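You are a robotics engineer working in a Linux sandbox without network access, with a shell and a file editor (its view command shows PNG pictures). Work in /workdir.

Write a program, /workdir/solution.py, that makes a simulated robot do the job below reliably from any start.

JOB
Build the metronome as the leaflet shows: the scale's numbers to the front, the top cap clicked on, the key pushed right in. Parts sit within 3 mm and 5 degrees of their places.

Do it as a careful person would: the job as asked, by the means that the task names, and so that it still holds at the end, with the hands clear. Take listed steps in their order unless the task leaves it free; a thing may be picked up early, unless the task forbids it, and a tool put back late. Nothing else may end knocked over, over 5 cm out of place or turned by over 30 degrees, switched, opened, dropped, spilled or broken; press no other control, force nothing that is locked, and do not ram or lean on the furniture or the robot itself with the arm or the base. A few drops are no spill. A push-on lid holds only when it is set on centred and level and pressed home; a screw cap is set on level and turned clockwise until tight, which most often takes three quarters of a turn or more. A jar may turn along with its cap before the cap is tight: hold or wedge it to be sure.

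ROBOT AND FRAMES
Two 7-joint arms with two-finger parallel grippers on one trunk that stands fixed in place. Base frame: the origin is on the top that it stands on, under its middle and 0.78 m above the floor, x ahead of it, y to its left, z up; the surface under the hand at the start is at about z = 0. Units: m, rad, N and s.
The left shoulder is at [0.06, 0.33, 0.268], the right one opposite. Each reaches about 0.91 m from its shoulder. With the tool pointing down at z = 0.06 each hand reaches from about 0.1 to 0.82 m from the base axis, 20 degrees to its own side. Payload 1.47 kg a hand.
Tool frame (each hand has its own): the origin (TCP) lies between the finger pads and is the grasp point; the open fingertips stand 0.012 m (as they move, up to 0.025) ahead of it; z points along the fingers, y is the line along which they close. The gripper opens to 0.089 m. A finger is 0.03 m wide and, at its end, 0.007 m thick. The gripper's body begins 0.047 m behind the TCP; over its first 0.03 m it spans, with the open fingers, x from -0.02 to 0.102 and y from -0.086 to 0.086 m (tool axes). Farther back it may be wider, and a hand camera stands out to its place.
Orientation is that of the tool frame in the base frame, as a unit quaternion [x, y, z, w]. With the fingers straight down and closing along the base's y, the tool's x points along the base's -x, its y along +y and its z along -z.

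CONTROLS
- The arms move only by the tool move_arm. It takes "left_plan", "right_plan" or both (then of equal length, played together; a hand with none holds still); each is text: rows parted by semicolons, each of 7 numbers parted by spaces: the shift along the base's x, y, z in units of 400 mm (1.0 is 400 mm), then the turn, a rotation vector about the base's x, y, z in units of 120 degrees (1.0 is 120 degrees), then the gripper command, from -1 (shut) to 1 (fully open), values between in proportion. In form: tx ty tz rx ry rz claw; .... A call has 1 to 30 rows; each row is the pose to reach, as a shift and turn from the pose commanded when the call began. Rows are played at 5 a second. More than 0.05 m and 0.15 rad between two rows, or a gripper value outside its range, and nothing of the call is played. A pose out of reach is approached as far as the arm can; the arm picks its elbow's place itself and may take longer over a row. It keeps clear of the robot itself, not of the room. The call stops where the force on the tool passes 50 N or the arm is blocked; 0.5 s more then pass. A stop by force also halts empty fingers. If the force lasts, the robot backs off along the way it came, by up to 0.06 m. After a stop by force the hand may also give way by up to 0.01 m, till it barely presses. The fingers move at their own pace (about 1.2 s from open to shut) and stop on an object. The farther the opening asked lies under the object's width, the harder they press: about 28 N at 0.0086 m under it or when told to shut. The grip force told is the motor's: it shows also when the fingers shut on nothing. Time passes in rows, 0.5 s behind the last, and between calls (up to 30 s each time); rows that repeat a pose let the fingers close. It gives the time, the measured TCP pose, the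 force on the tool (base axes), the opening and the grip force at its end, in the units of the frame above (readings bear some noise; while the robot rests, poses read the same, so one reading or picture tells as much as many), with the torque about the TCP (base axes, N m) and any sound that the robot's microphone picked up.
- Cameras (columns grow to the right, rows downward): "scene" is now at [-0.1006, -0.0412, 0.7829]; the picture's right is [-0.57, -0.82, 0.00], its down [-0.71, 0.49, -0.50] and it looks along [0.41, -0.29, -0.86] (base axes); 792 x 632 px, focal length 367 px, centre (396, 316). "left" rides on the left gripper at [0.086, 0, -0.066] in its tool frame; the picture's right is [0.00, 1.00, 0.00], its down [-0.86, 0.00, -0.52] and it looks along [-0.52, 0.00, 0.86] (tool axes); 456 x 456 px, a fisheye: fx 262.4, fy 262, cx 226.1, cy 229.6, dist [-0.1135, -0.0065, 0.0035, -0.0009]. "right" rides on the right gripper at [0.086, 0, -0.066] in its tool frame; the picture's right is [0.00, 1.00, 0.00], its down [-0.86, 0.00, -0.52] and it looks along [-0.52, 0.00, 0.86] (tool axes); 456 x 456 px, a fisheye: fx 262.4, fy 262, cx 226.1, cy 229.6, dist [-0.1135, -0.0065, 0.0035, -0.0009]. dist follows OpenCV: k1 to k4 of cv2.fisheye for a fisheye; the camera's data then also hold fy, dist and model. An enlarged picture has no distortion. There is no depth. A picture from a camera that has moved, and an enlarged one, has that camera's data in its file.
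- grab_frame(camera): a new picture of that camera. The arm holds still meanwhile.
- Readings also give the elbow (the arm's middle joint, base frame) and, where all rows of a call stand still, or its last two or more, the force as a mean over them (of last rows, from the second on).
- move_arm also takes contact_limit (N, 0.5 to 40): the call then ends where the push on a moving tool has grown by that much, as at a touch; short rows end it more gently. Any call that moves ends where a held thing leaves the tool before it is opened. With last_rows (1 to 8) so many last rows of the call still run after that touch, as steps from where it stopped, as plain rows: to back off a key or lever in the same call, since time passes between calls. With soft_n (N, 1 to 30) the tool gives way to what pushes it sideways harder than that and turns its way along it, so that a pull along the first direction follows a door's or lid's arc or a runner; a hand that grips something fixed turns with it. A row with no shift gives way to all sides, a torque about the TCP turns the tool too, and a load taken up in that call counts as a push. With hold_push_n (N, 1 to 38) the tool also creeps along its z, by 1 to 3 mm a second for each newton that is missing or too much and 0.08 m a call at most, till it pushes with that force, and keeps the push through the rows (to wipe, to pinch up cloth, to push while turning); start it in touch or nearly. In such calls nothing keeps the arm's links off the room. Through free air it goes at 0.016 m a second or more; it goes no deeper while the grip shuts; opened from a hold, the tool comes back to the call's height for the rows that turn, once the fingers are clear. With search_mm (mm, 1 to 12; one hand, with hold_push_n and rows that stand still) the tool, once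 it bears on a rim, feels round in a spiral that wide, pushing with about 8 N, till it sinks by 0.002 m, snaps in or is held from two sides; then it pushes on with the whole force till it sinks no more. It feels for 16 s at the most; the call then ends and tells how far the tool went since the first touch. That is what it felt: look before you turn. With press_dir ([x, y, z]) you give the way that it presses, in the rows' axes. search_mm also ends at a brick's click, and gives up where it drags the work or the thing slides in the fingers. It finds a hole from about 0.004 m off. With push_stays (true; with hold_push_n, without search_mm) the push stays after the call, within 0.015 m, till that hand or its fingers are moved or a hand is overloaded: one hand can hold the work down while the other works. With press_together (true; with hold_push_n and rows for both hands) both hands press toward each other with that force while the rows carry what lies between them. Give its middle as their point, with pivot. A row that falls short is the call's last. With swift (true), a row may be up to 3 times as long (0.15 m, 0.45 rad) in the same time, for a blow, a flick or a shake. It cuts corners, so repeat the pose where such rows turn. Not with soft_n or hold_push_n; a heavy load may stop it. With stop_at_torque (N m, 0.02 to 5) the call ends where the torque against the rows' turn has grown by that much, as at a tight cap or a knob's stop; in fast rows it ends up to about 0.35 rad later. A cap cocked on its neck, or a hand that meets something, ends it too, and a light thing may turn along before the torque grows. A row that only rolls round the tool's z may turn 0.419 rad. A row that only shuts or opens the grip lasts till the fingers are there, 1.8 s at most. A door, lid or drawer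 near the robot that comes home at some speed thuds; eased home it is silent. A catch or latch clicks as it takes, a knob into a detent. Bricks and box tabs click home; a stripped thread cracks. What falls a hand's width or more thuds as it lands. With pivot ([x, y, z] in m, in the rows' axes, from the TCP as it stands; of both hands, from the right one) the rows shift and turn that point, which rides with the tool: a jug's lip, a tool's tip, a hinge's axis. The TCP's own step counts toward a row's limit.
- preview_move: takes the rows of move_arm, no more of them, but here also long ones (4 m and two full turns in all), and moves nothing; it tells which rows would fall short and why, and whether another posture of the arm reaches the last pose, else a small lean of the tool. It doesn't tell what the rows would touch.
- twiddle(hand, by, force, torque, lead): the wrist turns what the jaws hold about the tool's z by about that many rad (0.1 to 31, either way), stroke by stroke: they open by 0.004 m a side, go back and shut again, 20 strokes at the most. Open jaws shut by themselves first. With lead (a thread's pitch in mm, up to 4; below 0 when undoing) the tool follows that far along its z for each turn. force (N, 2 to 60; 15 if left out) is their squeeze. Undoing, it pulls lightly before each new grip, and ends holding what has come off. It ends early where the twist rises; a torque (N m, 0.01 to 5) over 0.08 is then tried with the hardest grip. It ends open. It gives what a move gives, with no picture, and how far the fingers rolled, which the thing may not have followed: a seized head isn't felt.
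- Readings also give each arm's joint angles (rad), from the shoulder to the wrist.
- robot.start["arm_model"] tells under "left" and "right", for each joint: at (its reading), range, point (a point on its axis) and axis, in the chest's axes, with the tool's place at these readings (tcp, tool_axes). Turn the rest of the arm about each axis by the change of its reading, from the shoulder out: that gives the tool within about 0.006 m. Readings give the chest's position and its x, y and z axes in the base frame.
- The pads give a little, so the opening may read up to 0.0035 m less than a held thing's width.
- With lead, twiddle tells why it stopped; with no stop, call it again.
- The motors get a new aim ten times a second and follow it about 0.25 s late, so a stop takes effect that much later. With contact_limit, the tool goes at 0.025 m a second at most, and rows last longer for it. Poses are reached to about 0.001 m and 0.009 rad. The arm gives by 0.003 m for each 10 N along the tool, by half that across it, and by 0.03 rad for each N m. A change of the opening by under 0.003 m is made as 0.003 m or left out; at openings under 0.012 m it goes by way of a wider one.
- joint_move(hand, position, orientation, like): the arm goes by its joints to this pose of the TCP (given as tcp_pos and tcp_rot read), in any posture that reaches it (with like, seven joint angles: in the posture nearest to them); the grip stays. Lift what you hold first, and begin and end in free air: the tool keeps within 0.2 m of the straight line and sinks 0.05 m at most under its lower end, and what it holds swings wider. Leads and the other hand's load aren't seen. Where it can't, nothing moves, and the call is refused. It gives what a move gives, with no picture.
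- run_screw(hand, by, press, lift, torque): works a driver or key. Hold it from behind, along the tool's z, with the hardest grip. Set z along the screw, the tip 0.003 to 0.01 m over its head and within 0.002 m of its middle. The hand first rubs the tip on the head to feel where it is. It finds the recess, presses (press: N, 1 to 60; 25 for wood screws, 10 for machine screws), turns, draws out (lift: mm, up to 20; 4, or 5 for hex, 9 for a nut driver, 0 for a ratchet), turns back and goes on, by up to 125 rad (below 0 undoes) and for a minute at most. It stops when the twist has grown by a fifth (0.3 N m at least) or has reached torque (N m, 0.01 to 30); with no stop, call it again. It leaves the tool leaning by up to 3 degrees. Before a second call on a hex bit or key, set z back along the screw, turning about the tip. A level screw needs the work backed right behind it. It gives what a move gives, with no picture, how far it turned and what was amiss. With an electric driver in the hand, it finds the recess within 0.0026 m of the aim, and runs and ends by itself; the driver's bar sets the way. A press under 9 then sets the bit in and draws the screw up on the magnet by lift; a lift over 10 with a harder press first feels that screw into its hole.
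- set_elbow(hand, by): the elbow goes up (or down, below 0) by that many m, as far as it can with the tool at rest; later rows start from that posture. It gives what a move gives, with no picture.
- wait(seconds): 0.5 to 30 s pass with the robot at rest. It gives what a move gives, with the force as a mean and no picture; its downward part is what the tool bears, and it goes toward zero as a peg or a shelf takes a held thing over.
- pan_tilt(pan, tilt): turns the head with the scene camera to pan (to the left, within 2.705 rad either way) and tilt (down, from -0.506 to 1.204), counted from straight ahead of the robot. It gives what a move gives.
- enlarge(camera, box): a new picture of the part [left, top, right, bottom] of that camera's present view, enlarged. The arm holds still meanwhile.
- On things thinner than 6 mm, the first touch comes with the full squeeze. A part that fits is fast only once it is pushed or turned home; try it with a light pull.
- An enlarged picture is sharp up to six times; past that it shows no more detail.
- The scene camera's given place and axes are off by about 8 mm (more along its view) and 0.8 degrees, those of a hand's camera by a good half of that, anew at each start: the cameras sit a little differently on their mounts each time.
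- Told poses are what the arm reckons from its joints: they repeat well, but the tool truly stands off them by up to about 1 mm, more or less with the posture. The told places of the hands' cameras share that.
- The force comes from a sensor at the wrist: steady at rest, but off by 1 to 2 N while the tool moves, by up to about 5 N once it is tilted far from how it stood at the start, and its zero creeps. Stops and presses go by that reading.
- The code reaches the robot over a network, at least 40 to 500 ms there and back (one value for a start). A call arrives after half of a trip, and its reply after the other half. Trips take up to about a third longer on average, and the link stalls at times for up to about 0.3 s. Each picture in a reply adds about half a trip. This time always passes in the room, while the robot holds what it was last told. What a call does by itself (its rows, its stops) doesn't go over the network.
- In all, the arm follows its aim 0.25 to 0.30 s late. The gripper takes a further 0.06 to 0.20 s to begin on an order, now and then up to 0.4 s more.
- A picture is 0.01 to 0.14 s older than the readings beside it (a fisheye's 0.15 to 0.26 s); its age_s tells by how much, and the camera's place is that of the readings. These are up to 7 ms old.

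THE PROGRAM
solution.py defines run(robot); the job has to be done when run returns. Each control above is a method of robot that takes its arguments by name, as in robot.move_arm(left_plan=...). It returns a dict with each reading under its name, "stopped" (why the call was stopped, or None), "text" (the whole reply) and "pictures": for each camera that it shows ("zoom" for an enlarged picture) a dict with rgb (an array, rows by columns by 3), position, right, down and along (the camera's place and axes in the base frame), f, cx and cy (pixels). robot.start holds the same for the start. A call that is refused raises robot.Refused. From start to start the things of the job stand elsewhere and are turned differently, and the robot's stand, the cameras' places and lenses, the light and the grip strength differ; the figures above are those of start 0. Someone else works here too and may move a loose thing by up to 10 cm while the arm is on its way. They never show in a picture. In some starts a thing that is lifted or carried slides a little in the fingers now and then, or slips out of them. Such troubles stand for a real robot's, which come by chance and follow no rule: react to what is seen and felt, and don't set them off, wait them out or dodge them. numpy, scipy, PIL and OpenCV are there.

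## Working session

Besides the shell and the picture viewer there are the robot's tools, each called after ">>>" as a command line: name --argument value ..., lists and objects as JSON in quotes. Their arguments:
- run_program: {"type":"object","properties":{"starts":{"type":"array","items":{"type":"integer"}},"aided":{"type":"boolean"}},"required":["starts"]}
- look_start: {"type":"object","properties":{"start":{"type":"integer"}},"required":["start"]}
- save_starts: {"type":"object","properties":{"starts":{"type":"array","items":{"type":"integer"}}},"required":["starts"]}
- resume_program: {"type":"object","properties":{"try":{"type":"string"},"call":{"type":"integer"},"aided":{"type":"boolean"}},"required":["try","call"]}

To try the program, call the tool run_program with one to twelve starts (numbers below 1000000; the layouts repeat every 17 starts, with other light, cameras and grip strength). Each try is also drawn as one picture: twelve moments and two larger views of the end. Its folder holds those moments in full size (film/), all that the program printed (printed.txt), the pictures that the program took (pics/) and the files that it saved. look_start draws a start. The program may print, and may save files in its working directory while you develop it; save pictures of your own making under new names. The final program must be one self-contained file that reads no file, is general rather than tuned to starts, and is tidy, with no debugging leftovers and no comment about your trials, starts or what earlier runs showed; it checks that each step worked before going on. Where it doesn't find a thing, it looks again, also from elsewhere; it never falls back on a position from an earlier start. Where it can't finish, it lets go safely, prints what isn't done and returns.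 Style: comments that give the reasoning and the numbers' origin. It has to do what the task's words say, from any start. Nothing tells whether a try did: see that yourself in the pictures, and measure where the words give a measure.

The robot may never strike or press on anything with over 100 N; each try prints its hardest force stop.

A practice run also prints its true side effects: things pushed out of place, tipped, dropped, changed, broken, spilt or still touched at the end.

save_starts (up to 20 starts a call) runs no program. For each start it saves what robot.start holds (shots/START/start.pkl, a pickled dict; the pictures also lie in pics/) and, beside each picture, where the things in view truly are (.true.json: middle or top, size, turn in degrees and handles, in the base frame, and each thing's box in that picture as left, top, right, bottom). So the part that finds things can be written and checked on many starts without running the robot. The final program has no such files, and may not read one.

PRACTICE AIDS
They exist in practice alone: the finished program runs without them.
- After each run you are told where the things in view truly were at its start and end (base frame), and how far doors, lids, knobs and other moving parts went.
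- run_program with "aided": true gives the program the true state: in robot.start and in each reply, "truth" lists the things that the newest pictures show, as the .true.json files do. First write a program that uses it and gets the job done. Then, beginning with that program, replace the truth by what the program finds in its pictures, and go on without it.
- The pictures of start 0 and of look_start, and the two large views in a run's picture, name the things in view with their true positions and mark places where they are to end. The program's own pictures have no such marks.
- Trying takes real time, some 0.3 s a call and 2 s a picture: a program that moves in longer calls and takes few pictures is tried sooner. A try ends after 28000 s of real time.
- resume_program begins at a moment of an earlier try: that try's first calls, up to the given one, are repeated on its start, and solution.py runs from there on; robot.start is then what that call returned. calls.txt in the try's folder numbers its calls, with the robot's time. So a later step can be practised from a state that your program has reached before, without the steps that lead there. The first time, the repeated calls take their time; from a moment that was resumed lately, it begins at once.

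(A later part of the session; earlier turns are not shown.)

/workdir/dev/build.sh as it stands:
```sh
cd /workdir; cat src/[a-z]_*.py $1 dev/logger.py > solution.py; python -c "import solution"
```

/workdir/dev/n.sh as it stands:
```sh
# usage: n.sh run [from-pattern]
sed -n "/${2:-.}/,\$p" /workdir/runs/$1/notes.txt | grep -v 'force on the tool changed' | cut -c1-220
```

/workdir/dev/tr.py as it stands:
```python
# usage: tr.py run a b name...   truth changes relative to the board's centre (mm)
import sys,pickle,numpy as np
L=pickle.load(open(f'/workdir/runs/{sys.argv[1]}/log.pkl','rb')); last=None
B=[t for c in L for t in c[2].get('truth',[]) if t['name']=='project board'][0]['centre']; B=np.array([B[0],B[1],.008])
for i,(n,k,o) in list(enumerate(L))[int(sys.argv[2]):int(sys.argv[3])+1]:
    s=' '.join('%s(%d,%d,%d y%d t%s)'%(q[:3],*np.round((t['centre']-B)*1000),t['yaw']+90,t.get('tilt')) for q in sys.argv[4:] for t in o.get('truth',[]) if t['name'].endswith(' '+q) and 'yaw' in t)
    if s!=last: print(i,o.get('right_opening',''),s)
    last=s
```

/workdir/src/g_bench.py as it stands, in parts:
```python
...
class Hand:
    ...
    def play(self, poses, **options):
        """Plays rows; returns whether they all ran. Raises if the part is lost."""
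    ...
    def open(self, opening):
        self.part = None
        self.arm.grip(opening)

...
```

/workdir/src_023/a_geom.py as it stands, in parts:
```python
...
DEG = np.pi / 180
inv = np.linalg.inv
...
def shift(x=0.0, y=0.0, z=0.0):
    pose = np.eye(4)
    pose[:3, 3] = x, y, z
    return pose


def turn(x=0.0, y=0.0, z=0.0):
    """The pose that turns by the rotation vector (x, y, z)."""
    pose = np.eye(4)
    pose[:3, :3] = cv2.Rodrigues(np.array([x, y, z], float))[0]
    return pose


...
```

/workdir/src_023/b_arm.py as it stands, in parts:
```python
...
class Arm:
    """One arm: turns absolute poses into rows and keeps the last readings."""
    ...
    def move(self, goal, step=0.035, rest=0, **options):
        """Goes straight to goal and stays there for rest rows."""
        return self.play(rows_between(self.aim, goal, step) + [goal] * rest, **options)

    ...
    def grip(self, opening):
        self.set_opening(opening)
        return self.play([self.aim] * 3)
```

>>> run_program --starts '[11,5,0,9]' --aided true

```text
start 11: the program ran to its end; ended at 584 s after 276 calls; force stops 0; side effects: none; picture: runs/025_start11/film.png
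truly, at the start (base frame, m): clockwork movement middle [0.22, -0.135, 0.028], turned -82.0 degrees; tempo scale middle [0.309, -0.125, 0.083], turned -90.0 degrees; pendulum rod middle [0.302, -0.053, 0.086], turned -90.0 degrees; sliding weight middle [0.231, -0.041, 0.016], turned 40.0 degrees; pyramid case middle [0.264, -0.396, 0.1], turned -177.0 degrees; winding key middle [0.211, -0.551, 0.022], turned -90.0 degrees; top cap middle [0.31, -0.546, 0.022], turned 47.0 degrees; mug middle [0.588, -0.069, 0.588], turned -95.0 degrees; desk calculator middle [0.598, -0.227, 0.549], turned 7.0 degrees; silver bangle middle [0.28, -0.77, 0.006], turned 0.0 degrees; bench lamp middle [0.501, 0.06, 0.228], turned -90.0 degrees; leaflet middle [0.45, -0.26, 0.154], turned -90.0 degrees; denim patch middle [0.263, -0.946, 0.001], its own corners [[0.198, -1.015, 0.001], [0.326, -1.008, 0.005], [0.325, -0.881, 0.001], [0.197, -0.887, 0.001]], 100% lying open; running medal middle [0.36, -0.78, 0.003], turned 0.0 degrees; ultrasonic cleaner start button middle [0.407, -0.67, 0.048], slid to -0.0 (shut 0.0, open 0.003)
truly, at the end (base frame, m): clockwork movement middle [0.256, -0.258, 0.044], turned -93.0 degrees; tempo scale middle [0.254, -0.258, 0.127], turned -93.0 degrees; pendulum rod middle [0.24, -0.255, 0.115], turned -108.0 degrees; sliding weight middle [0.24, -0.254, 0.135], turned -9.0 degrees; pyramid case middle [0.258, -0.26, 0.116], turned -91.0 degrees; winding key middle [0.252, -0.302, 0.046], turned -92.0 degrees; top cap middle [0.246, -0.26, 0.219], turned 88.0 degrees; ultrasonic cleaner lid middle [0.497, -0.61, 0.124], turned to -0.0 degrees (shut 0.0, open 100.0); ultrasonic cleaner start button middle [0.407, -0.67, 0.048], slid to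 -0.0 (shut 0.0, open 0.003); ultrasonic cleaner middle [0.478, -0.61, 0.06], turned -90.0 degrees; leaflet middle [0.45, -0.26, 0.154], turned -90.0 degrees; metronome plinth middle [0.258, -0.259, 0.023], turned -92.0 degrees; project board middle [0.259, -0.26, 0.019], turned -90.0 degrees; silver bangle middle [0.28, -0.77, 0.006], turned 0.0 degrees; running medal middle [0.36, -0.78, 0.003], turned 0.0 degrees; pencil cup middle [0.6, -0.47, 0.048], turned 0.0 degrees
truly, parts that move: ultrasonic cleaner start button slides from 0 (shut) to 3 (open) mm: -0 at the start, -0 to -0 on the way, -0 at the end; ultrasonic cleaner lid turns from 0 (shut) to 100 (open) degrees: -0 at the start, -0 to -0 on the way, -0 at the end; sewing machine presser foot lever slides from 0 (shut) to 16 (open) mm: 0 at the start, 0 to 0 on the way, 0 at the end; bench lamp switch slides from 0 (shut) to 2 (open) mm: -0 at the start, -0 to -0 on the way, -0 at the end
Trying again: the case is not where it was.
The metronome is built.

start 5: the program ran to its end; ended at 637 s after 290 calls; force stops 0; side effects: none; picture: runs/025_start5/film.png
truly, at the start (base frame, m): clockwork movement middle [0.261, -0.143, 0.028], turned -140.0 degrees; tempo scale middle [0.309, -0.275, 0.083], turned -90.0 degrees; pendulum rod middle [0.302, -0.203, 0.086], turned -90.0 degrees; sliding weight middle [0.205, -0.295, 0.016], turned 172.0 degrees; pyramid case middle [0.207, -0.569, 0.1], turned 20.0 degrees; winding key middle [0.211, -0.701, 0.022], turned -90.0 degrees; top cap middle [0.315, -0.69, 0.022], turned 83.0 degrees; mug middle [0.588, -0.219, 0.588], turned -95.0 degrees; silver bangle middle [0.28, -0.92, 0.006], turned 0.0 degrees; desk calculator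 seven button middle [0.538, -0.363, 0.561], slid to -0.0 (shut 0.0, open 0.003); bench lamp middle [0.501, -0.09, 0.228], turned -90.0 degrees; ultrasonic cleaner start button middle [0.407, -0.82, 0.048], slid to -0.0 (shut 0.0, open 0.003); desk calculator eight button middle [0.564, -0.361, 0.561], slid to -0.0 (shut 0.0, open 0.003); desk calculator four button middle [0.54, -0.389, 0.561], slid to -0.0 (shut 0.0, open 0.003); desk calculator nine button middle [0.59, -0.359, 0.561], slid to -0.0 (shut 0.0, open 0.003); running medal middle [0.36, -0.93, 0.003], turned 0.0 degrees
truly, at the end (base frame, m): clockwork movement middle [0.257, -0.407, 0.044], turned -93.0 degrees; tempo scale middle [0.255, -0.407, 0.127], turned -92.0 degrees; pendulum rod middle [0.237, -0.406, 0.115], turned -109.0 degrees; sliding weight middle [0.236, -0.405, 0.135], turned 156.0 degrees; pyramid case middle [0.26, -0.408, 0.116], turned -90.0 degrees; winding key middle [0.254, -0.451, 0.046], turned -91.0 degrees; top cap middle [0.248, -0.408, 0.219], turned -90.0 degrees; rechargeable battery middle [0.552, 0.055, 0.547], turned -92.0 degrees; ultrasonic cleaner lid middle [0.497, -0.76, 0.124], turned to -0.0 degrees (shut 0.0, open 100.0); ultrasonic cleaner start button middle [0.407, -0.82, 0.048], slid to -0.0 (shut 0.0, open 0.003); ultrasonic cleaner middle [0.478, -0.76, 0.06], turned -90.0 degrees; leaflet middle [0.45, -0.41, 0.154], turned -90.0 degrees; metronome plinth middle [0.259, -0.408, 0.023], turned -91.0 degrees; battery charger middle [0.452, -0.52, 0.016], turned -90.0 degrees; project board middle [0.259, -0.409, 0.019], turned -90.0 degrees; battery tester middle [0.587, -0.042, 0.563], turned -4.0 degrees
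truly, parts that move: desk calculator seven button slides from 0 (shut) to 3 (open) mm: -0 at the start, -0 to -0 on the way, -0 at the end; ultrasonic cleaner start button slides from 0 (shut) to 3 (open) mm: -0 at the start, -0 to -0 on the way, -0 at the end; desk calculator eight button slides from 0 (shut) to 3 (open) mm: -0 at the start, -0 to -0 on the way, -0 at the end; desk calculator four button slides from 0 (shut) to 3 (open) mm: -0 at the start, -0 to -0 on the way, -0 at the end; desk calculator nine button slides from 0 (shut) to 3 (open) mm: -0 at the start, -0 to -0 on the way, -0 at the end; ultrasonic cleaner lid turns from 0 (shut) to 100 (open) degrees: -0 at the start, -0 to -0 on the way, -0 at the end; desk calculator one button slides from 0 (shut) to 3 (open) mm: -0 at the start, -0 to -0 on the way, -0 at the end; desk calculator clear button slides from 0 (shut) to 3 (open) mm: -0 at the start, -0 to -0 on the way, -0 at the end
The metronome is built.

start 0: the program ran to its end; ended at 636 s after 361 calls; force stops 0; side effects: none; picture: runs/025_start0/film.png
truly, at the start (base frame, m): clockwork movement middle [0.211, -0.015, 0.028], turned 26.0 degrees; tempo scale middle [0.309, -0.175, 0.083], turned -90.0 degrees; pendulum rod middle [0.302, -0.103, 0.086], turned -90.0 degrees; sliding weight middle [0.221, -0.147, 0.016], turned 131.0 degrees; pyramid case middle [0.233, -0.477, 0.1], turned -25.0 degrees; winding key middle [0.211, -0.601, 0.022], turned -90.0 degrees; top cap middle [0.31, -0.601, 0.022], turned 94.0 degrees; battery tester middle [0.592, 0.07, 0.563], turned 7.0 degrees; mug middle [0.588, -0.119, 0.588], turned -95.0 degrees; desk calculator seven button middle [0.541, -0.261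, 0.561], slid to -0.0 (shut 0.0, open 0.003); desk calculator eight button middle [0.566, -0.258, 0.561], slid to -0.0 (shut 0.0, open 0.003); desk calculator four button middle [0.544, -0.287, 0.561], slid to -0.0 (shut 0.0, open 0.003); silver bangle middle [0.28, -0.82, 0.006], turned 0.0 degrees; desk calculator middle [0.582, -0.275, 0.549], turned 7.0 degrees; bench lamp middle [0.501, 0.01, 0.228], turned -90.0 degrees; ultrasonic cleaner start button middle [0.407, -0.72, 0.048], slid to -0.0 (shut 0.0, open 0.003)
truly, at the end (base frame, m): clockwork movement middle [0.257, -0.309, 0.044], turned -91.0 degrees; tempo scale middle [0.255, -0.309, 0.127], turned -89.0 degrees; pendulum rod middle [0.239, -0.312, 0.115], turned -107.0 degrees; sliding weight middle [0.239, -0.313, 0.135], turned 92.0 degrees; pyramid case middle [0.259, -0.309, 0.116], turned -89.0 degrees; winding key middle [0.254, -0.353, 0.047], turned -91.0 degrees; top cap middle [0.246, -0.309, 0.219], turned -90.0 degrees; ultrasonic cleaner lid middle [0.497, -0.66, 0.124], turned to -0.0 degrees (shut 0.0, open 100.0); ultrasonic cleaner start button middle [0.407, -0.72, 0.048], slid to -0.0 (shut 0.0, open 0.003); ultrasonic cleaner middle [0.478, -0.66, 0.06], turned -90.0 degrees; leaflet middle [0.45, -0.31, 0.154], turned -90.0 degrees; metronome plinth middle [0.259, -0.31, 0.023], turned -89.0 degrees; battery tester middle [0.592, 0.07, 0.563], turned 7.0 degrees; project board middle [0.259, -0.31, 0.019], turned -90.0 degrees; battery tester contact spring middle [0.574, 0.04, 0.574], slid to -0.0 (shut 0.0, open 0.002); silver bangle middle [0.28, -0.82, 0.006], turned 0.0 degrees
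truly, parts that move: desk calculator seven button slides from 0 (shut) to 3 (open) mm: -0 at the start, -0 to -0 on the way, -0 at the end; desk calculator eight button slides from 0 (shut) to 3 (open) mm: -0 at the start, -0 to -0 on the way, -0 at the end; desk calculator four button slides from 0 (shut) to 3 (open) mm: -0 at the start, -0 to -0 on the way, -0 at the end; ultrasonic cleaner start button slides from 0 (shut) to 3 (open) mm: -0 at the start, -0 to -0 on the way, -0 at the end; ultrasonic cleaner lid turns from 0 (shut) to 100 (open) degrees: -0 at the start, -0 to -0 on the way, -0 at the end; bench lamp switch slides from 0 (shut) to 2 (open) mm: -0 at the start, -0 to -0 on the way, -0 at the end; battery tester contact spring slides from 0 (shut) to 2 (open) mm: -0 at the start, -0 to -0 on the way, -0 at the end
Trying again: the weight slipped out of the fingers.
The metronome is built.

start 9: the program ran to its end; ended at 537 s after 289 calls; force stops 0; side effects: none; picture: runs/025_start9/film.png
truly, at the start (base frame, m): clockwork movement middle [0.256, -0.204, 0.028], turned -174.0 degrees; tempo scale middle [0.309, -0.175, 0.083], turned -90.0 degrees; pendulum rod middle [0.302, -0.103, 0.086], turned -90.0 degrees; sliding weight middle [0.197, -0.015, 0.016], turned 99.0 degrees; pyramid case middle [0.272, -0.485, 0.1], turned -96.0 degrees; winding key middle [0.212, -0.601, 0.022], turned -90.0 degrees; top cap middle [0.297, -0.595, 0.022], turned -90.0 degrees; mug middle [0.588, -0.119, 0.588], turned -95.0 degrees; desk calculator seven button middle [0.559, -0.268, 0.561], slid to -0.0 (shut 0.0, open 0.003); rechargeable battery middle [0.565, 0.257, 0.547], turned -87.0 degrees; desk calculator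 eight button middle [0.585, -0.265, 0.561], slid to -0.0 (shut 0.0, open 0.003); desk calculator four button middle [0.562, -0.294, 0.561], slid to -0.0 (shut 0.0, open 0.003); bench lamp middle [0.501, 0.01, 0.228], turned -90.0 degrees; desk calculator middle [0.6, -0.282, 0.549], turned 5.0 degrees; silver bangle middle [0.28, -0.82, 0.006], turned 0.0 degrees
truly, at the end (base frame, m): clockwork movement middle [0.258, -0.309, 0.044], turned -92.0 degrees; tempo scale middle [0.256, -0.309, 0.127], turned -92.0 degrees; pendulum rod middle [0.241, -0.31, 0.115], turned -110.0 degrees; sliding weight middle [0.242, -0.31, 0.135], turned 64.0 degrees; pyramid case middle [0.259, -0.311, 0.116], turned -90.0 degrees; winding key middle [0.255, -0.353, 0.047], turned -91.0 degrees; top cap middle [0.246, -0.311, 0.219], turned -90.0 degrees; ultrasonic cleaner lid middle [0.497, -0.66, 0.124], turned to -0.0 degrees (shut 0.0, open 100.0); rechargeable battery middle [0.565, 0.257, 0.547], turned -87.0 degrees; ultrasonic cleaner start button middle [0.407, -0.72, 0.048], slid to -0.0 (shut 0.0, open 0.003); ultrasonic cleaner middle [0.478, -0.66, 0.06], turned -90.0 degrees; leaflet middle [0.45, -0.31, 0.154], turned -90.0 degrees; metronome plinth middle [0.26, -0.31, 0.023], turned -90.0 degrees; battery tester middle [0.584, 0.068, 0.563], turned 12.0 degrees; battery tester contact spring middle [0.569, 0.036, 0.574], slid to -0.0 (shut 0.0, open 0.002); cell phone middle [0.589, 0.045, 0.545], turned -71.0 degrees
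truly, parts that move: desk calculator seven button slides from 0 (shut) to 3 (open) mm: -0 at the start, -0 to -0 on the way, -0 at the end; desk calculator eight button slides from 0 (shut) to 3 (open) mm: -0 at the start, -0 to -0 on the way, -0 at the end; desk calculator four button slides from 0 (shut) to 3 (open) mm: -0 at the start, -0 to -0 on the way, -0 at the end; ultrasonic cleaner start button slides from 0 (shut) to 3 (open) mm: -0 at the start, -0 to -0 on the way, -0 at the end; ultrasonic cleaner lid turns from 0 (shut) to 100 (open) degrees: -0 at the start, -0 to -0 on the way, -0 at the end; bench lamp switch slides from 0 (shut) to 2 (open) mm: -0 at the start, -0 to -0 on the way, -0 at the end; battery tester contact spring slides from 0 (shut) to 2 (open) mm: -0 at the start, -0 to -0 on the way, -0 at the end
Trying again: the weight is not where it was.
The metronome is built.
```

```bash
cd /workdir; grep -h 'watch\|side' runs/025*/notes.txt; for r in 11 0; do echo ---- $r; sh dev/n.sh 025_start$r '== scale' | sed '/== case/,$d' | grep -v 'proud\| see \| stop\|find'| cut -c1-150; done
```

```text
17 watch [0.8 -1.1 -0.4 2.3 0.2 1.6 -2.6] [-89.9 505.8 456.0]
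18 side [-3.6 6.9 -1.7 0.3 -0.0 -0.4] 0.50
64 stop stopped in row 3 (right hand): it sank and bears again, or is held from two sides; the commanded pose is now the measured one
17 watch [0.6 -1.0 -0.4 2.2 0.2 1.7 -2.7] [-112.0 478.0 461.0]
18 side [4.1 6.8 3.5 0.3 -0.2 0.2] 0.53
65 stop stopped in row 3 (right hand): it sank and bears again, or is held from two sides; the commanded pose is now the measured one
17 watch [0.9 -0.9 -0.3 2.3 0.2 1.3 -2.4] [-52.0 502.1 484.0]
18 side [-4.9 -1.7 4.2 0.3 -0.2 -0.9] 0.57
63 stop stopped in row 3 (right hand): it sank and bears again, or is held from two sides; the commanded pose is now the measured one
17 watch [0.6 -1.0 -0.3 2.3 0.3 1.6 -2.7] [-104.9 473.0 469.9]
18 side [5.9 -5.0 0.9 -0.2 0.0 -0.1] 0.56
78 stop stopped in row 3 (right hand): it sank and bears again, or is held from two sides; the commanded pose is now the measured one
112 stop stopped in row 3 (right hand): it sank and bears again, or is held from two sides; the commanded pose is now the measured one
---- 11
48 == scale 1 False False
58 held scale [0.2 -0.8 -0.6 0.1 -0.1 -0.3] 0.78 0.78
62 held scale [-0.2 0.5 0.7 -0.4 0.2 -0.1] 0.79 0.77
62 base movement [-0.0 0.0 -0.1 0.0 -0.1 -0.2] 0.63
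64 left 12.18 force [-0.3 0.0 0.9] at [0.1 -0.2 12.2 -0.1 0.2 -0.2]
65 search force [-0.4 0.0 0.9] at [0.3 -0.9 0.2 0.0 0.4 -0.0]
69 press 0.2:3 0.2:7 -0.0:3 -0.0:1 force [0.1 -0.1 0.7] True [0.1 -1.0 -0.0 0.0 0.2 -0.0]
71 held scale [0.0 1.6 0.3 0.6 -0.1 -0.3] 0.80 0.80
73 settle [0.1 0.5 0.5 0.3 -0.1 -0.3] [-0.1 0.2 0.0]
83 check scale [-0.1 -0.1 0.1 -0.1 0.1 -0.3] 0.71
83 == rod 0 False False
92 held rod [-0.9 -0.1 0.8 -0.1 0.7 0.0] 0.59 0.59
96 held rod [-0.1 -0.0 -0.7 0.0 0.1 -0.0] 0.55 0.56
96 base movement [-0.3 -0.3 -0.1 -0.0 -0.0 0.3] 0.63
98 left 0.78 force [0.1 -0.5 0.5] at [0.7 -0.2 0.8 -0.0 -0.1 -0.3]
102 press 0.8:3 0.8:7 0.5:3 0.5:1 force [0.4 -0.3 0.7] True [-0.4 0.2 0.5 0.1 0.1 -0.3]
104 held rod [0.2 0.4 -0.6 0.0 -0.1 0.0] 0.59 0.59
106 settle [0.2 -0.3 0.1 -0.1 -0.0 -0.1] [0.0 0.5 0.0]
116 check scale [0.3 -0.0 0.2 0.1 0.1 -0.5] 0.69
116 check rod [0.2 1.0 0.1 2.1 -0.1 0.0] 0.59
116 == weight 0 False False
125 held weight [0.1 -0.0 -0.0 -0.1 -0.4 0.0] 0.60 0.61
129 held weight [-0.2 -0.1 -0.2 0.1 0.3 -0.0] 0.67 0.67
129 base rod [0.6 0.2 0.1 -0.2 -0.6 0.0] 0.57
132 left -0.75 force [0.1 0.1 0.7] at [0.6 0.5 -0.7 0.1 -0.0 0.1]
136 press -0.5:3 -0.6:7 -0.6:3 -0.6:1 force [0.1 0.1 0.9] True [-0.2 -0.3 -0.6 0.1 -0.0 0.1]
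139 settle [0.3 0.1 0.8 0.2 0.1 0.0] [0.2 0.4 -0.4]
149 check scale [0.2 -0.1 0.3 0.1 0.1 -0.7] 0.68
149 check rod [0.3 0.5 0.1 1.9 0.8 0.0] 0.57
149 check weight [-0.2 0.5 -0.0 -0.8 -0.9 0.0] 0.69
---- 0
48 == scale 1 False False
57 held scale [-0.5 -1.7 -1.7 0.0 0.3 -0.2] 0.68 0.67
61 held scale [-0.3 2.7 1.6 0.7 0.4 -0.2] 0.71 0.72
61 base movement [0.1 0.2 -0.1 0.0 0.0 -0.1] 0.63
63 left 11.38 force [0.1 -0.3 0.2] at [0.5 0.5 11.4 0.2 0.1 -0.1]
64 search force [-0.5 -0.4 0.5] at [1.2 -1.7 -0.6 -0.4 -1.3 0.0]
68 press -0.6:2 -0.4:6 -0.4:3 -0.4:1 force [0.1 -0.1 0.6] True [1.2 -1.9 -0.4 -0.4 -1.4 0.0]
70 held scale [-0.5 -2.2 -0.5 -0.6 0.2 -0.1] 0.67 0.67
72 settle [0.4 -1.3 -0.9 -0.3 -0.1 -0.1] [-0.4 -2.7 -0.1]
82 check scale [-0.3 0.3 0.1 -0.5 4.6 -2.6] 0.61
82 == scale 1 True False
90 press 0.1:2 0.0:7 0.0:1 force [-0.2 -0.3 0.9] True [0.3 0.4 0.0 -0.6 4.5 -2.6]
92 held scale [-0.0 -2.2 -0.0 -0.2 0.3 0.0] 0.61 0.62
94 settle [0.5 -1.3 0.1 -0.5 -0.3 0.0] [0.7 -1.5 2.4]
104 check scale [-0.0 0.9 0.1 -0.6 -0.0 -1.8] 0.60
104 == rod 0 False False
113 held rod [-1.2 0.4 0.2 0.5 0.3 -0.1] 0.56 0.54
117 held rod [0.2 -0.0 -0.5 0.0 -0.0 -0.0] 0.52 0.52
117 base movement [0.4 1.3 -0.0 0.0 -0.0 -1.2] 0.61
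119 left -0.45 force [-0.1 0.4 0.3] at [0.4 -0.8 -0.5 -0.2 0.0 -0.1]
123 press -0.5:3 -0.4:6 -0.5:3 -0.5:1 force [0.1 0.0 1.0] True [0.8 -0.6 -0.5 -0.2 -0.2 -0.0]
125 held rod [0.8 0.1 0.0 0.0 -0.3 0.0] 0.45 0.45
127 settle [-0.0 -0.2 -0.7 0.0 -0.1 -0.1] [0.1 -0.9 -0.4]
137 check scale [-0.3 -0.5 0.1 -0.3 -0.2 -0.7] 0.58
137 check rod [-0.2 -0.5 0.1 1.2 -0.1 0.0] 0.54
137 == weight 0 False False
146 held weight [-0.6 -0.7 -0.5 -0.0 0.3 -0.1] 0.61 0.61
147 TROUBLE the weight slipped out of the fingers
151 likely key [-49.6 -291.0 14.0 -0.0 2.2 -1.0] 0.61
156 likely plinth [-1.0 -0.2 0.1 0.0 -0.0 -0.1] 0.59
156 == weight 0 False False
165 held weight [-1.0 -1.0 -1.0 -0.1 0.2 -0.1] 0.53 0.53
169 held weight [0.4 -0.2 0.5 0.3 0.1 -0.0] 0.66 0.66
169 base rod [-0.2 0.0 -0.0 0.4 0.3 0.0] 0.54
172 left -0.78 force [0.3 -0.1 1.4] at [0.9 0.6 -0.8 0.0 -0.2 -0.1]
176 press -0.7:3 -0.7:6 -0.8:3 -0.7:1 force [0.2 -0.3 0.8] True [0.6 0.2 -0.7 0.0 -0.2 -0.1]
179 settle [-0.0 -0.7 -0.1 -0.0 -0.1 -0.1] [0.0 0.0 -0.4]
189 check scale [0.4 -1.0 0.2 -0.5 -0.2 -0.7] 0.57
189 check rod [0.4 -0.1 0.1 1.5 -0.4 -0.0] 0.49
189 check weight [-0.3 -1.0 -0.1 -0.5 0.2 0.0] 0.54
```

```bash
cd /workdir && for r in 11 5; do echo ---- $r; sh dev/n.sh 025_start$r '== case' | grep -v 'proud\| see \| stop\|find\|likely\|back'| cut -c1-200;  python3 dev/tr.py 025_start$r 140 300 plinth movement rod weight | cut -c1-130 | awk 'NF>3' ; done
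```

```text
---- 11
149 == case 0 False False
151 TROUBLE the case is not where it was
160 == case 0 False False
169 held case [-0.0 -0.9 -0.0 -0.3 -0.0 -0.0] 0.81 0.81
172 held case [0.0 0.4 -4.4 0.2 0.1 0.1] 0.79 0.80
172 base plinth [0.9 -0.0 -0.0 0.0 0.0 -0.1] 0.51
175 left 0.43 force [-0.1 0.1 -0.2] at [-0.1 0.7 0.4 0.2 0.2 0.1]
179 press 0.0:3 0.0:6 0.1:4 0.1:2 force [0.3 0.4 1.8] True [0.3 0.5 0.1 0.1 0.0 0.1]
182 settle [-0.2 0.3 0.4 0.2 0.0 0.1] [-0.1 -0.1 -1.5]
191 check case [1.0 0.8 0.3 0.0 0.0 0.2] 0.68
191 == cap 9 False False
200 held cap [0.3 -0.4 -0.0 -0.3 -0.2 -0.1] 0.64 0.62
203 held cap [0.1 0.1 -0.4 0.0 0.9 -0.0] 0.70 0.70
203 base case [-0.3 -0.3 -0.0 -0.1 0.1 -0.4] 0.66
205 left 0.54 force [-0.2 0.0 1.3] at [0.2 -0.0 0.5 -0.2 0.4 -0.0]
217 press 0.4:3 0.2:6 0.0:8 0.1:10 -1.0:12snap -0.9:14 -1.2:18 -1.4:11 -1.5:8 -1.4:3 -1.4:3 -1.5:1 force [0.1 0.3 0.7] True [-0.9 -0.2 -1.5 0.1 -0.0 -0.0]
224 check case [0.2 0.1 0.4 -0.0 0.1 -0.0] 0.66
224 check cap [-0.1 -0.2 0.0 0.0 0.1 0.1] 0.57
224 == key 0 False False
232 held key [0.1 -0.0 -0.1 -0.1 -0.0 0.0] 0.58 0.56
239 held key [0.4 0.1 0.4 0.3 -0.0 -0.1] 0.63 0.60
239 base plinth [0.0 0.6 0.1 -0.0 0.0 -0.1] 0.70
241 left 15.26 force [-0.1 0.3 0.3] at [-0.4 -15.3 -0.0 0.2 -0.3 0.2]
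242 search force [-0.8 -4.3 0.7] at [-1.9 -6.9 -0.4 -1.9 0.9 -0.1]
264 press 7.0:7 6.1:9 4.8:8 3.8:8 1.9:8 0.7:8 0.0:9 0.0:12 -0.2:14 -0.4:16 -0.4:12 -0.4:9 -0.5:5 -0.7:1 force [2.3 -1.3 1.4] True [-2.9 0.7 -1.4 -1.5 0.9 -0.3]
275 check plinth [-0.3 2.0 0.4 0.1 0.1 0.0] 0.59
275 check key [-2.8 0.6 -0.2 -0.1 -0.9 -2.0] 0.51
140 0.0241 pli(1,0,15 y0 t0) mov(-2,-1,36 y0 t0) rod(-19,-2,108 y-15 t2) wei(-19,-3,127 y85 t2)
176 0.0529 pli(1,0,15 y0 t0) mov(-2,-1,36 y0 t0) rod(-19,-2,107 y-15 t2) wei(-19,-3,127 y85 t2)
209 0.0176 pli(1,0,15 y0 t0) mov(-2,-1,36 y0 t0) rod(-19,-3,107 y-15 t2) wei(-19,-3,127 y85 t2)
212 0.0176 pli(1,0,15 y0 t0) mov(-2,-1,36 y0 t0) rod(-19,-2,107 y-15 t2) wei(-18,-3,127 y85 t2)
213 0.0176 pli(1,0,15 y0 t0) mov(-2,-1,36 y0 t0) rod(-19,-2,107 y-15 t2) wei(-19,-3,127 y85 t2)
215 0.0176 pli(1,0,15 y0 t0) mov(-2,-1,36 y0 t0) rod(-19,-3,107 y-15 t2) wei(-19,-3,127 y85 t2)
241 0.004 pli(1,0,15 y0 t0) mov(-2,1,36 y0 t0) rod(-19,-1,107 y-16 t2) wei(-18,-1,127 y84 t2)
242 0.004 pli(-1,1,15 y-2 t0) mov(-3,2,36 y-3 t1) rod(-20,5,108 y-18 t3) wei(-19,6,127 y81 t3)
243 0.004 pli(-1,1,15 y-2 t0) mov(-3,2,36 y-3 t0) rod(-20,5,108 y-18 t2) wei(-19,6,127 y81 t2)
244 0.004 pli(-1,1,15 y-2 t0) mov(-3,2,36 y-3 t0) rod(-20,5,108 y-19 t2) wei(-19,6,127 y81 t2)
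246 0.004 pli(-1,1,15 y-2 t0) mov(-3,2,36 y-3 t0) rod(-19,5,108 y-19 t2) wei(-19,6,127 y81 t2)
256 0.004 pli(-1,1,15 y-2 t0) mov(-3,2,36 y-3 t0) rod(-19,6,108 y-19 t2) wei(-19,6,127 y81 t2)
257 0.004 pli(-1,1,15 y-2 t0) mov(-3,2,36 y-3 t0) rod(-19,6,108 y-19 t2) wei(-19,7,127 y81 t2)
258 0.004 pli(-1,1,15 y-1 t0) mov(-3,2,36 y-3 t0) rod(-19,6,108 y-19 t2) wei(-19,7,127 y81 t2)
259 0.004 pli(-1,1,15 y-2 t0) mov(-3,2,36 y-3 t0) rod(-19,5,108 y-19 t2) wei(-19,6,127 y81 t2)
260 0.004 pli(-1,1,15 y-2 t0) mov(-3,2,36 y-3 t0) rod(-19,5,108 y-18 t2) wei(-19,6,127 y81 t2)
263 0.004 pli(-1,1,15 y-2 t0) mov(-3,2,36 y-3 t0) rod(-19,5,107 y-18 t2) wei(-19,6,127 y81 t2)
---- 5
168 == case 0 False False
177 held case [1.4 -1.2 -0.2 -0.1 -0.5 0.6] 0.73 0.74
180 held case [-1.4 0.4 -2.7 0.1 0.2 0.1] 0.76 0.76
180 base plinth [0.2 -0.1 -0.0 0.0 0.0 0.0] 0.47
183 left 1.15 force [-0.2 0.2 1.8] at [-0.2 -0.7 1.1 -0.2 0.1 -0.3]
187 press 1.0:4 1.0:5 0.9:4 1.0:2 force [0.0 0.0 1.6] True [-0.1 -0.3 1.0 -0.2 -0.2 -0.4]
190 settle [-1.0 -0.7 1.5 -0.2 0.2 -0.3] [-0.4 -0.3 -1.6]
199 check case [0.3 -0.2 0.5 0.0 0.1 -0.0] 0.66
199 == cap 14 False False
207 held cap [-0.5 -0.6 -0.6 -0.0 0.3 -0.1] 0.62 0.63
211 held cap [0.4 -0.3 0.6 -0.7 -0.3 -0.1] 0.47 0.49
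211 base case [-0.6 -0.7 -0.0 0.2 0.1 0.5] 0.70
213 left 1.33 force [0.0 -0.4 0.5] at [0.4 -0.3 1.3 0.1 0.0 0.0]
224 press 1.1:2 0.5:6 0.0:7 -0.1:8 -0.4:10 -1.4:13snap -1.6:15 -1.6:9 -1.6:6 -1.6:3 -1.6:1 force [0.3 -0.2 0.9] True [0.3 -0.8 -1.6 -0.1 -0.0 0.0]
231 check case [0.9 -0.9 0.4 0.1 0.2 1.1] 0.61
231 check cap [0.3 1.1 -0.0 0.1 0.1 -0.7] 0.51
231 == key 0 False False
240 held key [0.1 0.1 0.3 0.3 0.1 -0.4] 0.49 0.47
247 held key [0.2 -0.0 0.1 0.0 -0.2 0.4] 0.55 0.45
247 base plinth [-0.4 -1.2 0.0 0.0 0.0 -0.4] 0.73
249 left 17.59 force [0.4 -0.5 0.2] at [-0.2 -17.6 0.2 -0.3 -0.0 0.1]
250 search force [0.3 -4.8 -2.1] at [-1.2 -8.5 0.7 -1.0 -0.5 0.0]
278 press 8.4:6 8.3:9 7.8:11 7.3:11 5.4:11 3.9:11 2.5:12 1.8:13 -0.1:12 -0.8:13 -1.0:16 -1.0:17 -1.2:19 -1.5:15 -1.6:13 -1.3:9 -1.3:5 -1.2:2 force [1.8 -2.1 1.0] True [-1.4 1.2 -0.3 -0.3 -1.3 -0.1]
289 check plinth [1.8 2.4 0.0 -0.0 -0.1 -0.0] 0.48
289 check key [-2.5 -1.3 -0.0 -0.2 0.0 -1.4] 0.43
140 0.0288 pli(1,0,15 y0 t0) mov(-1,0,36 y0 t0) rod(-20,-1,108 y-16 t1) wei(-21,-1,127 y248 t1)
157 0.0181 pli(1,0,15 y0 t0) mov(-1,0,36 y0 t0) rod(-20,-1,108 y-16 t1) wei(-21,-1,127 y249 t1)
158 0.0181 pli(1,0,15 y0 t0) mov(-1,0,36 y0 t0) rod(-20,-1,107 y-16 t1) wei(-21,-1,127 y249 t1)
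159 0.022 pli(1,0,15 y0 t0) mov(-1,0,36 y0 t0) rod(-20,-1,108 y-16 t1) wei(-21,-2,127 y249 t1)
178 0.0532 mov(-1,0,36 y0 t0) rod(-20,-1,108 y-16 t1) wei(-21,-2,127 y249 t1)
182 0.0532 pli(1,0,15 y0 t0) mov(-1,0,36 y0 t0) rod(-20,-1,108 y-16 t1) wei(-21,-2,127 y249 t1)
183 0.0532 pli(1,0,15 y0 t0) mov(-1,0,36 y0 t0) rod(-20,-1,108 y-16 t2) wei(-21,-2,127 y249 t2)
215 0.0176 pli(1,0,15 y0 t0) mov(-1,0,36 y0 t0) rod(-20,-1,107 y-16 t2) wei(-21,-2,127 y249 t2)
227 0.0883 mov(-1,0,36 y0 t0) rod(-20,-1,107 y-16 t2) wei(-21,-2,127 y249 t2)
228  pli(1,0,15 y0 t0) mov(-1,0,36 y0 t0) rod(-20,-1,107 y-16 t2) wei(-21,-2,127 y249 t2)
241 0.0041 mov(-1,0,36 y0 t0) rod(-20,-1,107 y-16 t2) wei(-21,-2,127 y249 t2)
242 0.0041 pli(1,0,15 y0 t0) mov(-1,0,36 y0 t0) rod(-20,-1,107 y-16 t2) wei(-21,-2,127 y249 t2)
244 0.0041 pli(1,0,15 y0 t0) mov(-1,0,36 y0 t0) rod(-21,-1,107 y-16 t2) wei(-21,-2,127 y249 t2)
249 0.0041 pli(1,0,15 y0 t0) mov(-1,1,36 y0 t0) rod(-21,-1,107 y-16 t2) wei(-21,-1,127 y248 t2)
250 0.0041 pli(0,1,15 y-1 t0) mov(-2,2,36 y-3 t1) rod(-22,6,108 y-19 t3) wei(-23,7,127 y246 t3)
251 0.0041 pli(0,1,15 y-1 t0) mov(-2,2,37 y-3 t1) rod(-22,6,108 y-19 t3) wei(-23,7,127 y246 t3)
253 0.0041 pli(0,1,15 y-1 t0) mov(-2,2,37 y-3 t1) rod(-22,6,108 y-19 t3) wei(-22,8,127 y246 t3)
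254 0.0041 pli(0,1,15 y-1 t0) mov(-2,2,37 y-3 t2) rod(-22,7,108 y-19 t3) wei(-22,8,128 y246 t3)
256 0.0041 pli(0,1,15 y-1 t0) mov(-2,3,37 y-3 t2) rod(-22,7,108 y-19 t3) wei(-22,8,128 y246 t3)
258 0.0041 pli(0,1,15 y-1 t0) mov(-2,3,37 y-3 t2) rod(-22,7,108 y-19 t3) wei(-22,9,128 y246 t3)
260 0.0041 pli(0,1,15 y-1 t0) mov(-2,3,37 y-3 t2) rod(-22,7,108 y-19 t4) wei(-22,9,128 y246 t4)
261 0.0041 pli(0,1,15 y-1 t0) mov(-2,3,37 y-3 t2) rod(-22,8,108 y-19 t4) wei(-22,9,128 y246 t4)
262 0.0041 pli(0,1,15 y-1 t0) mov(-2,3,37 y-3 t2) rod(-22,8,108 y-19 t3) wei(-22,9,128 y246 t3)
264 0.0041 pli(0,2,15 y-1 t0) mov(-2,3,37 y-3 t2) rod(-22,8,108 y-19 t4) wei(-22,9,128 y246 t4)
266 0.0041 pli(0,2,15 y-1 t0) mov(-2,3,37 y-3 t2) rod(-22,8,108 y-19 t4) wei(-22,10,128 y246 t4)
267 0.0041 pli(0,2,15 y-1 t0) mov(-2,3,37 y-3 t2) rod(-21,8,108 y-19 t4) wei(-22,10,128 y246 t4)
268 0.0041 pli(0,2,15 y-1 t0) mov(-2,3,37 y-3 t2) rod(-21,9,108 y-19 t4) wei(-22,10,128 y246 t4)
269 0.0041 pli(0,2,15 y-1 t0) mov(-2,3,37 y-3 t2) rod(-22,8,108 y-19 t4) wei(-22,10,128 y246 t4)
270 0.0041 pli(0,2,15 y-1 t0) mov(-2,3,37 y-3 t2) rod(-21,8,108 y-19 t3) wei(-22,9,128 y246 t3)
271 0.0041 pli(0,2,15 y-1 t0) mov(-2,3,37 y-3 t2) rod(-21,8,108 y-19 t3) wei(-22,9,127 y246 t3)
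272 0.0041 pli(0,2,15 y-1 t0) mov(-2,3,37 y-3 t1) rod(-21,8,108 y-19 t3) wei(-22,9,127 y246 t3)
275 0.0041 pli(0,2,15 y-1 t0) mov(-2,3,36 y-3 t1) rod(-22,7,108 y-19 t3) wei(-22,8,127 y246 t3)
278 0.0041 pli(0,2,15 y-1 t0) mov(-2,3,36 y-3 t1) rod(-22,6,108 y-19 t3) wei(-22,7,127 y246 t3)
279 0.022 pli(0,2,15 y-1 t0) mov(-2,3,36 y-3 t0) rod(-22,4,107 y-19 t2) wei(-23,5,127 y246 t2)
```

```bash
cd /workdir && for r in runs/02[235]*; do sed -n '/== key/,$p' $r/notes.txt | grep ' left \| search ' | head -2 | cut -c1-95 | tr '\n' ' '; echo ${r#runs/}; done | grep left; cat > dev/end.py <<'E'
# usage: end.py run-glob...  last true offsets in the plinth's frame (mm)
import sys,pickle,glob,numpy as np
N={'clockwork movement':(-2,0,44),'tempo scale':(-4,0,127),'pendulum rod':(-20,0,115.5),'sliding weight':(-20,0,135),'pyramid case':(0,0,116),'top cap':(-13,0,219),'winding key':(-4,-43,46.5)}
for g in sys.argv[1:]:
  for r in sorted(glob.glob(f'/workdir/runs/{g}/log.pkl')):
    T={t['name']:t for c in pickle.load(open(r,'rb')) for t in c[2].get('truth',[])}
    if 'metronome plinth' not in T: continue
    P=T['metronome plinth']; a=-np.radians(P['yaw']+90); R=np.array([[np.cos(a),-np.sin(a),0],[np.sin(a),np.cos(a),0],[0,0,1]])
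    print(r.split('/')[-2],' '.join('%s(%.1f,%.1f)'%(n.split()[1][:3],*(R@(np.array(T[n]['centre'])-[*P['centre'][:2],0])*1000-s)[:2]) for n,s in N.items()))
E
python3 dev/end.py '02[235]*' | cut -c1-150; grep window runs/023*/notes.txt | cut -c6-
```

```text
230 left 8.52 force [0.2 1.0 -0.8] at [0.2 -8.5 0.5 -0.1 -0.2 -0.2] 022_start0
252 left 15.95 force [0.3 0.8 1.0] at [0.3 -16.0 0.9 -0.1 -0.0 -0.1] 253 search force [-1.9 -5.8 -0.3] at [0.2 -6.3 0.5 -1.8 -1.4 0.7] 022_start11
215 left 13.51 force [0.4 1.6 0.8] at [-0.2 -13.5 0.3 0.3 -0.1 0.1] 022_start12
244 left 13.24 force [-0.4 1.7 0.4] at [-0.1 -13.2 0.6 0.5 -0.3 -0.0] 022_start13
211 left 13.22 force [0.0 0.7 0.1] at [-0.5 -13.2 -1.1 -0.6 -0.4 -0.5] 022_start15
211 left 9.73 force [1.0 1.2 -0.3] at [-0.1 -9.7 0.2 0.3 0.1 -0.1] 022_start16
279 left 21.01 force [-0.1 -0.1 -0.2] at [0.6 -21.0 -1.4 -0.4 -0.3 -0.3] 280 search force [-1.0 -4.8 -0.6] at [-2.5 -11.7 0.4 -0.6 -0.1 0.2] 022_start5
223 left 12.39 force [0.2 1.1 -0.3] at [-0.2 -12.4 0.4 0.1 -0.2 0.1] 023_start14
219 left 14.28 force [0.0 0.8 0.1] at [-0.1 -14.3 0.0 0.0 0.3 -0.2] 023_start16
283 left 11.82 force [0.1 1.0 0.6] at [-0.2 -11.8 0.1 -0.0 0.1 -0.2] 023_start2
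280 left 14.09 force [-0.4 1.2 0.8] at [-0.3 -14.1 0.6 0.3 -0.0 0.1] 023_start5
321 left 11.31 force [-0.1 0.7 0.7] at [-0.0 -11.3 0.3 -0.0 -0.2 -0.1] 025_start0
241 left 15.26 force [-0.1 0.3 0.3] at [-0.4 -15.3 -0.0 0.2 -0.3 0.2] 242 search force [-0.8 -4.3 0.7] at [-1.9 -6.9 -0.4 -1.9 0.9 -0.1] 025_start11
249 left 17.59 force [0.4 -0.5 0.2] at [-0.2 -17.6 0.2 -0.3 -0.0 0.1] 250 search force [0.3 -4.8 -2.1] at [-1.2 -8.5 0.7 -1.0 -0.5 0.0] 025_start5
252 left 14.07 force [0.0 1.4 0.8] at [-0.2 -14.1 0.5 0.1 -0.2 0.1] 025_start9
022_start0 mov(-0.0,0.9) sca(1.0,-0.1) rod(-0.1,3.3) wei(-0.2,4.3) cas(-1.0,1.0) cap(-0.0,0.5) key(-2.5,-0.3)
022_start11 mov(-0.0,1.0) sca(-0.0,1.0) rod(-1.0,4.0) wei(-2.0,5.0) cas(-1.0,0.0) cap(-0.0,0.0) key(-1.0,0.0)
022_start12 mov(-0.0,1.0) sca(-0.0,2.0) rod(-3.0,2.0) wei(-3.0,2.0) cas(0.0,0.0) cap(1.0,0.0) key(-2.0,0.0)
022_start13 mov(1.0,1.0) sca(-0.0,1.0) rod(-1.0,0.0) wei(-2.0,-1.0) cas(0.0,2.0) cap(1.0,2.0) key(-1.0,0.0)
022_start14 mov(-0.0,-1.0) sca(-0.0,-1.0) rod(33.0,-84.0) wei(20.0,183.0) cas(-38.0,-142.0) cap(39.0,-282.0) key(-45.0,-248.0)
022_start15 mov(-0.0,1.0) sca(-0.0,0.9) rod(-2.0,2.6) wei(-2.1,3.6) cas(-1.0,-0.0) cap(-1.0,-0.2) key(-1.2,-0.1)
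022_start16 mov(-0.0,1.0) sca(-1.0,1.9) rod(2.0,2.7) wei(3.0,2.7) cas(-1.0,-0.0) cap(-1.0,-0.2) key(-2.2,-0.1)
022_start2 mov(-0.0,1.0) sca(-0.0,2.0) rod(-2.0,0.0) wei(-2.0,-1.0) cas(-1.0,0.0) cap(-1.0,0.0) key(-45.0,-248.0)
022_start5 mov(-0.0,1.0) sca(-0.0,0.9) rod(-2.0,0.6) wei(-3.0,-0.4) cas(1.0,0.0) cap(2.0,-0.2) key(-2.2,-0.1)
022_start9 mov(-1.0,-1.0) sca(-42.0,111.0) rod(63.0,207.0) wei(-42.0,295.0) cas(13.0,-175.0) cap(51.0,-285.0) key(-43.0,-248.0)
023_start0 mov(-1.0,0.0) sca(5.0,-1.0) rod(46.0,233.0) wei(-19.0,163.0) cas(-27.0,-167.0) cap(63.0,-291.0) key(-45.0,-248.0)
023_start11 mov(-0.0,0.0) sca(-0.0,0.0) rod(-24.0,205.0) wei(-9.0,219.0) cas(4.0,-136.0) cap(63.0,-286.0) key(-45.0,-248.0)
023_start14 mov(-0.0,1.0) sca(-0.0,1.0) rod(1.0,0.0) wei(2.0,0.0) cas(-2.0,-1.0) cap(-1.0,-1.0) key(-1.0,0.0)
023_start16 mov(-0.0,1.0) sca(-0.0,1.0) rod(2.0,1.0) wei(3.0,1.0) cas(-1.0,0.0) cap(-1.0,0.0) key(-1.0,-0.0)
023_start2 mov(-0.0,1.0) sca(1.0,2.0) rod(2.0,0.0) wei(2.0,0.0) cas(1.0,0.0) cap(2.0,0.0) key(-1.0,-0.0)
023_start5 mov(-0.0,1.0) sca(-0.0,1.0) rod(-0.0,-1.0) wei(-0.0,-1.0) cas(-1.0,1.0) cap(-0.0,1.0) key(-1.0,-0.0)
025_start0 mov(0.0,1.0) sca(0.0,1.1) rod(-0.0,-1.7) wei(-0.0,-2.7) cas(0.0,1.0) cap(0.0,1.2) key(-1.7,0.1)
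025_start11 mov(-0.0,0.9) sca(-0.0,0.9) rod(1.9,3.4) wei(1.8,4.4) cas(0.0,-1.0) cap(1.0,-1.4) key(-0.5,-0.2)
025_start5 mov(-0.0,1.0) sca(-0.0,0.9) rod(-2.0,1.6) wei(-3.0,2.6) cas(1.0,0.0) cap(2.0,-0.2) key(-0.2,-0.1)
025_start9 mov(-0.0,1.0) sca(-0.0,1.0) rod(1.0,0.0) wei(2.0,0.0) cas(-1.0,-1.0) cap(-1.0,-1.0) key(-1.0,0.0)
023_start14/notes.txt:269 window weight [-17.6 -1.8 119.1 0.1 0.1 0.0] 0.26
023_start14/notes.txt:269 window rod [-21.1 0.8 30.0 -0.5 -0.8 0.0] 0.21
023_start16/notes.txt:274 window weight [-17.3 -0.4 119.0 0.3 0.0 0.0] 0.21
023_start16/notes.txt:274 window rod [-20.2 0.1 30.0 -2.6 -0.3 0.0] 0.20
023_start2/notes.txt:325 window weight [-17.2 -2.6 119.0 0.2 0.1 -0.0] 0.33
023_start2/notes.txt:325 window rod [-19.5 1.3 30.0 -2.6 2.3 -0.0] 0.23
023_start5/notes.txt:334 window weight [-19.6 -2.4 119.0 0.3 -0.2 -0.0] 0.30
023_start5/notes.txt:334 window rod [-19.6 0.1 30.0 1.7 0.9 -0.0] 0.19
```

```bash
cd /workdir && sh dev/n.sh 025_start9 '== key' | grep -v back | cut -c1-150; cat > dev/x_tip.py <<'E'

def run(robot):
    import pickle
    robot.start=dict(robot.start); robot.start['arm_model']=pickle.load(open('/workdir/shots/0/start.pkl','rb'))['arm_model']
    a=Arm(robot,'right'); a.asked=0; left=Arm(robot,'left'); left.asked=0
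    T={}
    def show(tag):
        T.update({t['name']:t for t in a.reply.get('truth',[])}); P=np.array(T['metronome plinth']['centre'])
        print(tag,'t%.0f'%a.reply['t'],a.force,a.reply['right_wrist_torque'],'p%d'%(T['metronome plinth']['yaw']+90),' '.join('%s(%d,%d y%d t%s)'%(n.split()[1][:3],*np.round((T[n]['centre']-P)[:2]*1000-s),T[n]['yaw']+90,T[n].get('tilt')) for n,s in (('clockwork movement',(-2,0)),('pendulum rod',(-20,0)),('sliding weight',(-20,0)),('tempo scale',(-4,0)),('winding key',(-4,-43)))))
    a.move(a.aim,rest=1); show('start')
    left.move(shift(y=0.003)@left.aim,0.0005)
    P=shift(*T['metronome plinth']['centre'][:2],0.008)@turn(z=(T['metronome plinth']['yaw']+90)*DEG)
    def about(p,r): return P@shift(*p)@r@inv(P@shift(*p))
    h=a.aim
    for d in (0.5,1,1.5,2):
        a.play([about((0,0.025,0.016),turn(x=-(d-e)*DEG))@h for e in (.33,.17,0)]); show('tip%.1f'%d)
    for _ in range(5): a.move(a.aim,rest=8); show('hold')
    for d in (1.5,1,.5,0,-.3):
        a.play([about((0,0.025,0.016),turn(x=-(d+e)*DEG))@h for e in (.33,.17,0)]); show('tip%.1f'%d)
    h=a.aim
    for d in (1,2,3,4,5,6):
        a.play([about((0.014,0,0.016),turn(z=(d-e)*DEG))@h for e in (.66,.33,0)]); show('yaw%.1f'%d)
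    a.grip(0.022); show('open')
    for _ in range(3): robot.wait(seconds=20); a.move(a.aim); show('wait')
E
sh dev/build.sh dev/x_tip.py
```

```text
235 == key 0 False False
237 see key [1.2 -0.4 -0.0 0.0 -0.6 0.1] 0.65
240 see key [0.7 0.4 0.0 0.1 -0.6 0.1] 0.51
243 held key [-0.1 1.2 0.4 0.2 0.1 -0.3] 0.70 0.62
250 held key [0.2 -0.1 0.1 0.0 -0.2 0.4] 0.70 0.56
250 base plinth [0.6 1.3 -0.0 0.0 0.0 0.1] 0.77
252 left 14.07 force [0.0 1.4 0.8] at [-0.2 -14.1 0.5 0.1 -0.2 0.1]
277 press 14.1:-1 12.9:3 11.5:4 11.0:4 10.3:5 9.3:6 8.2:7 7.1:7 5.3:7 3.6:7 2.2:7 1.1:7 -0.4:8 -0.5:10 -0.6:14 -0.6:9 -0.6:6 -0.3:2 force [1.8 -2.2 2.
288 check plinth [0.1 1.7 0.1 0.0 0.1 0.1] 0.70
288 proud [-0.8 -0.4 0.5 2.5 0.4 -1.3] 0.54
288 check key [-0.8 -0.3 -0.1 0.5 0.3 -1.2] 0.49
```

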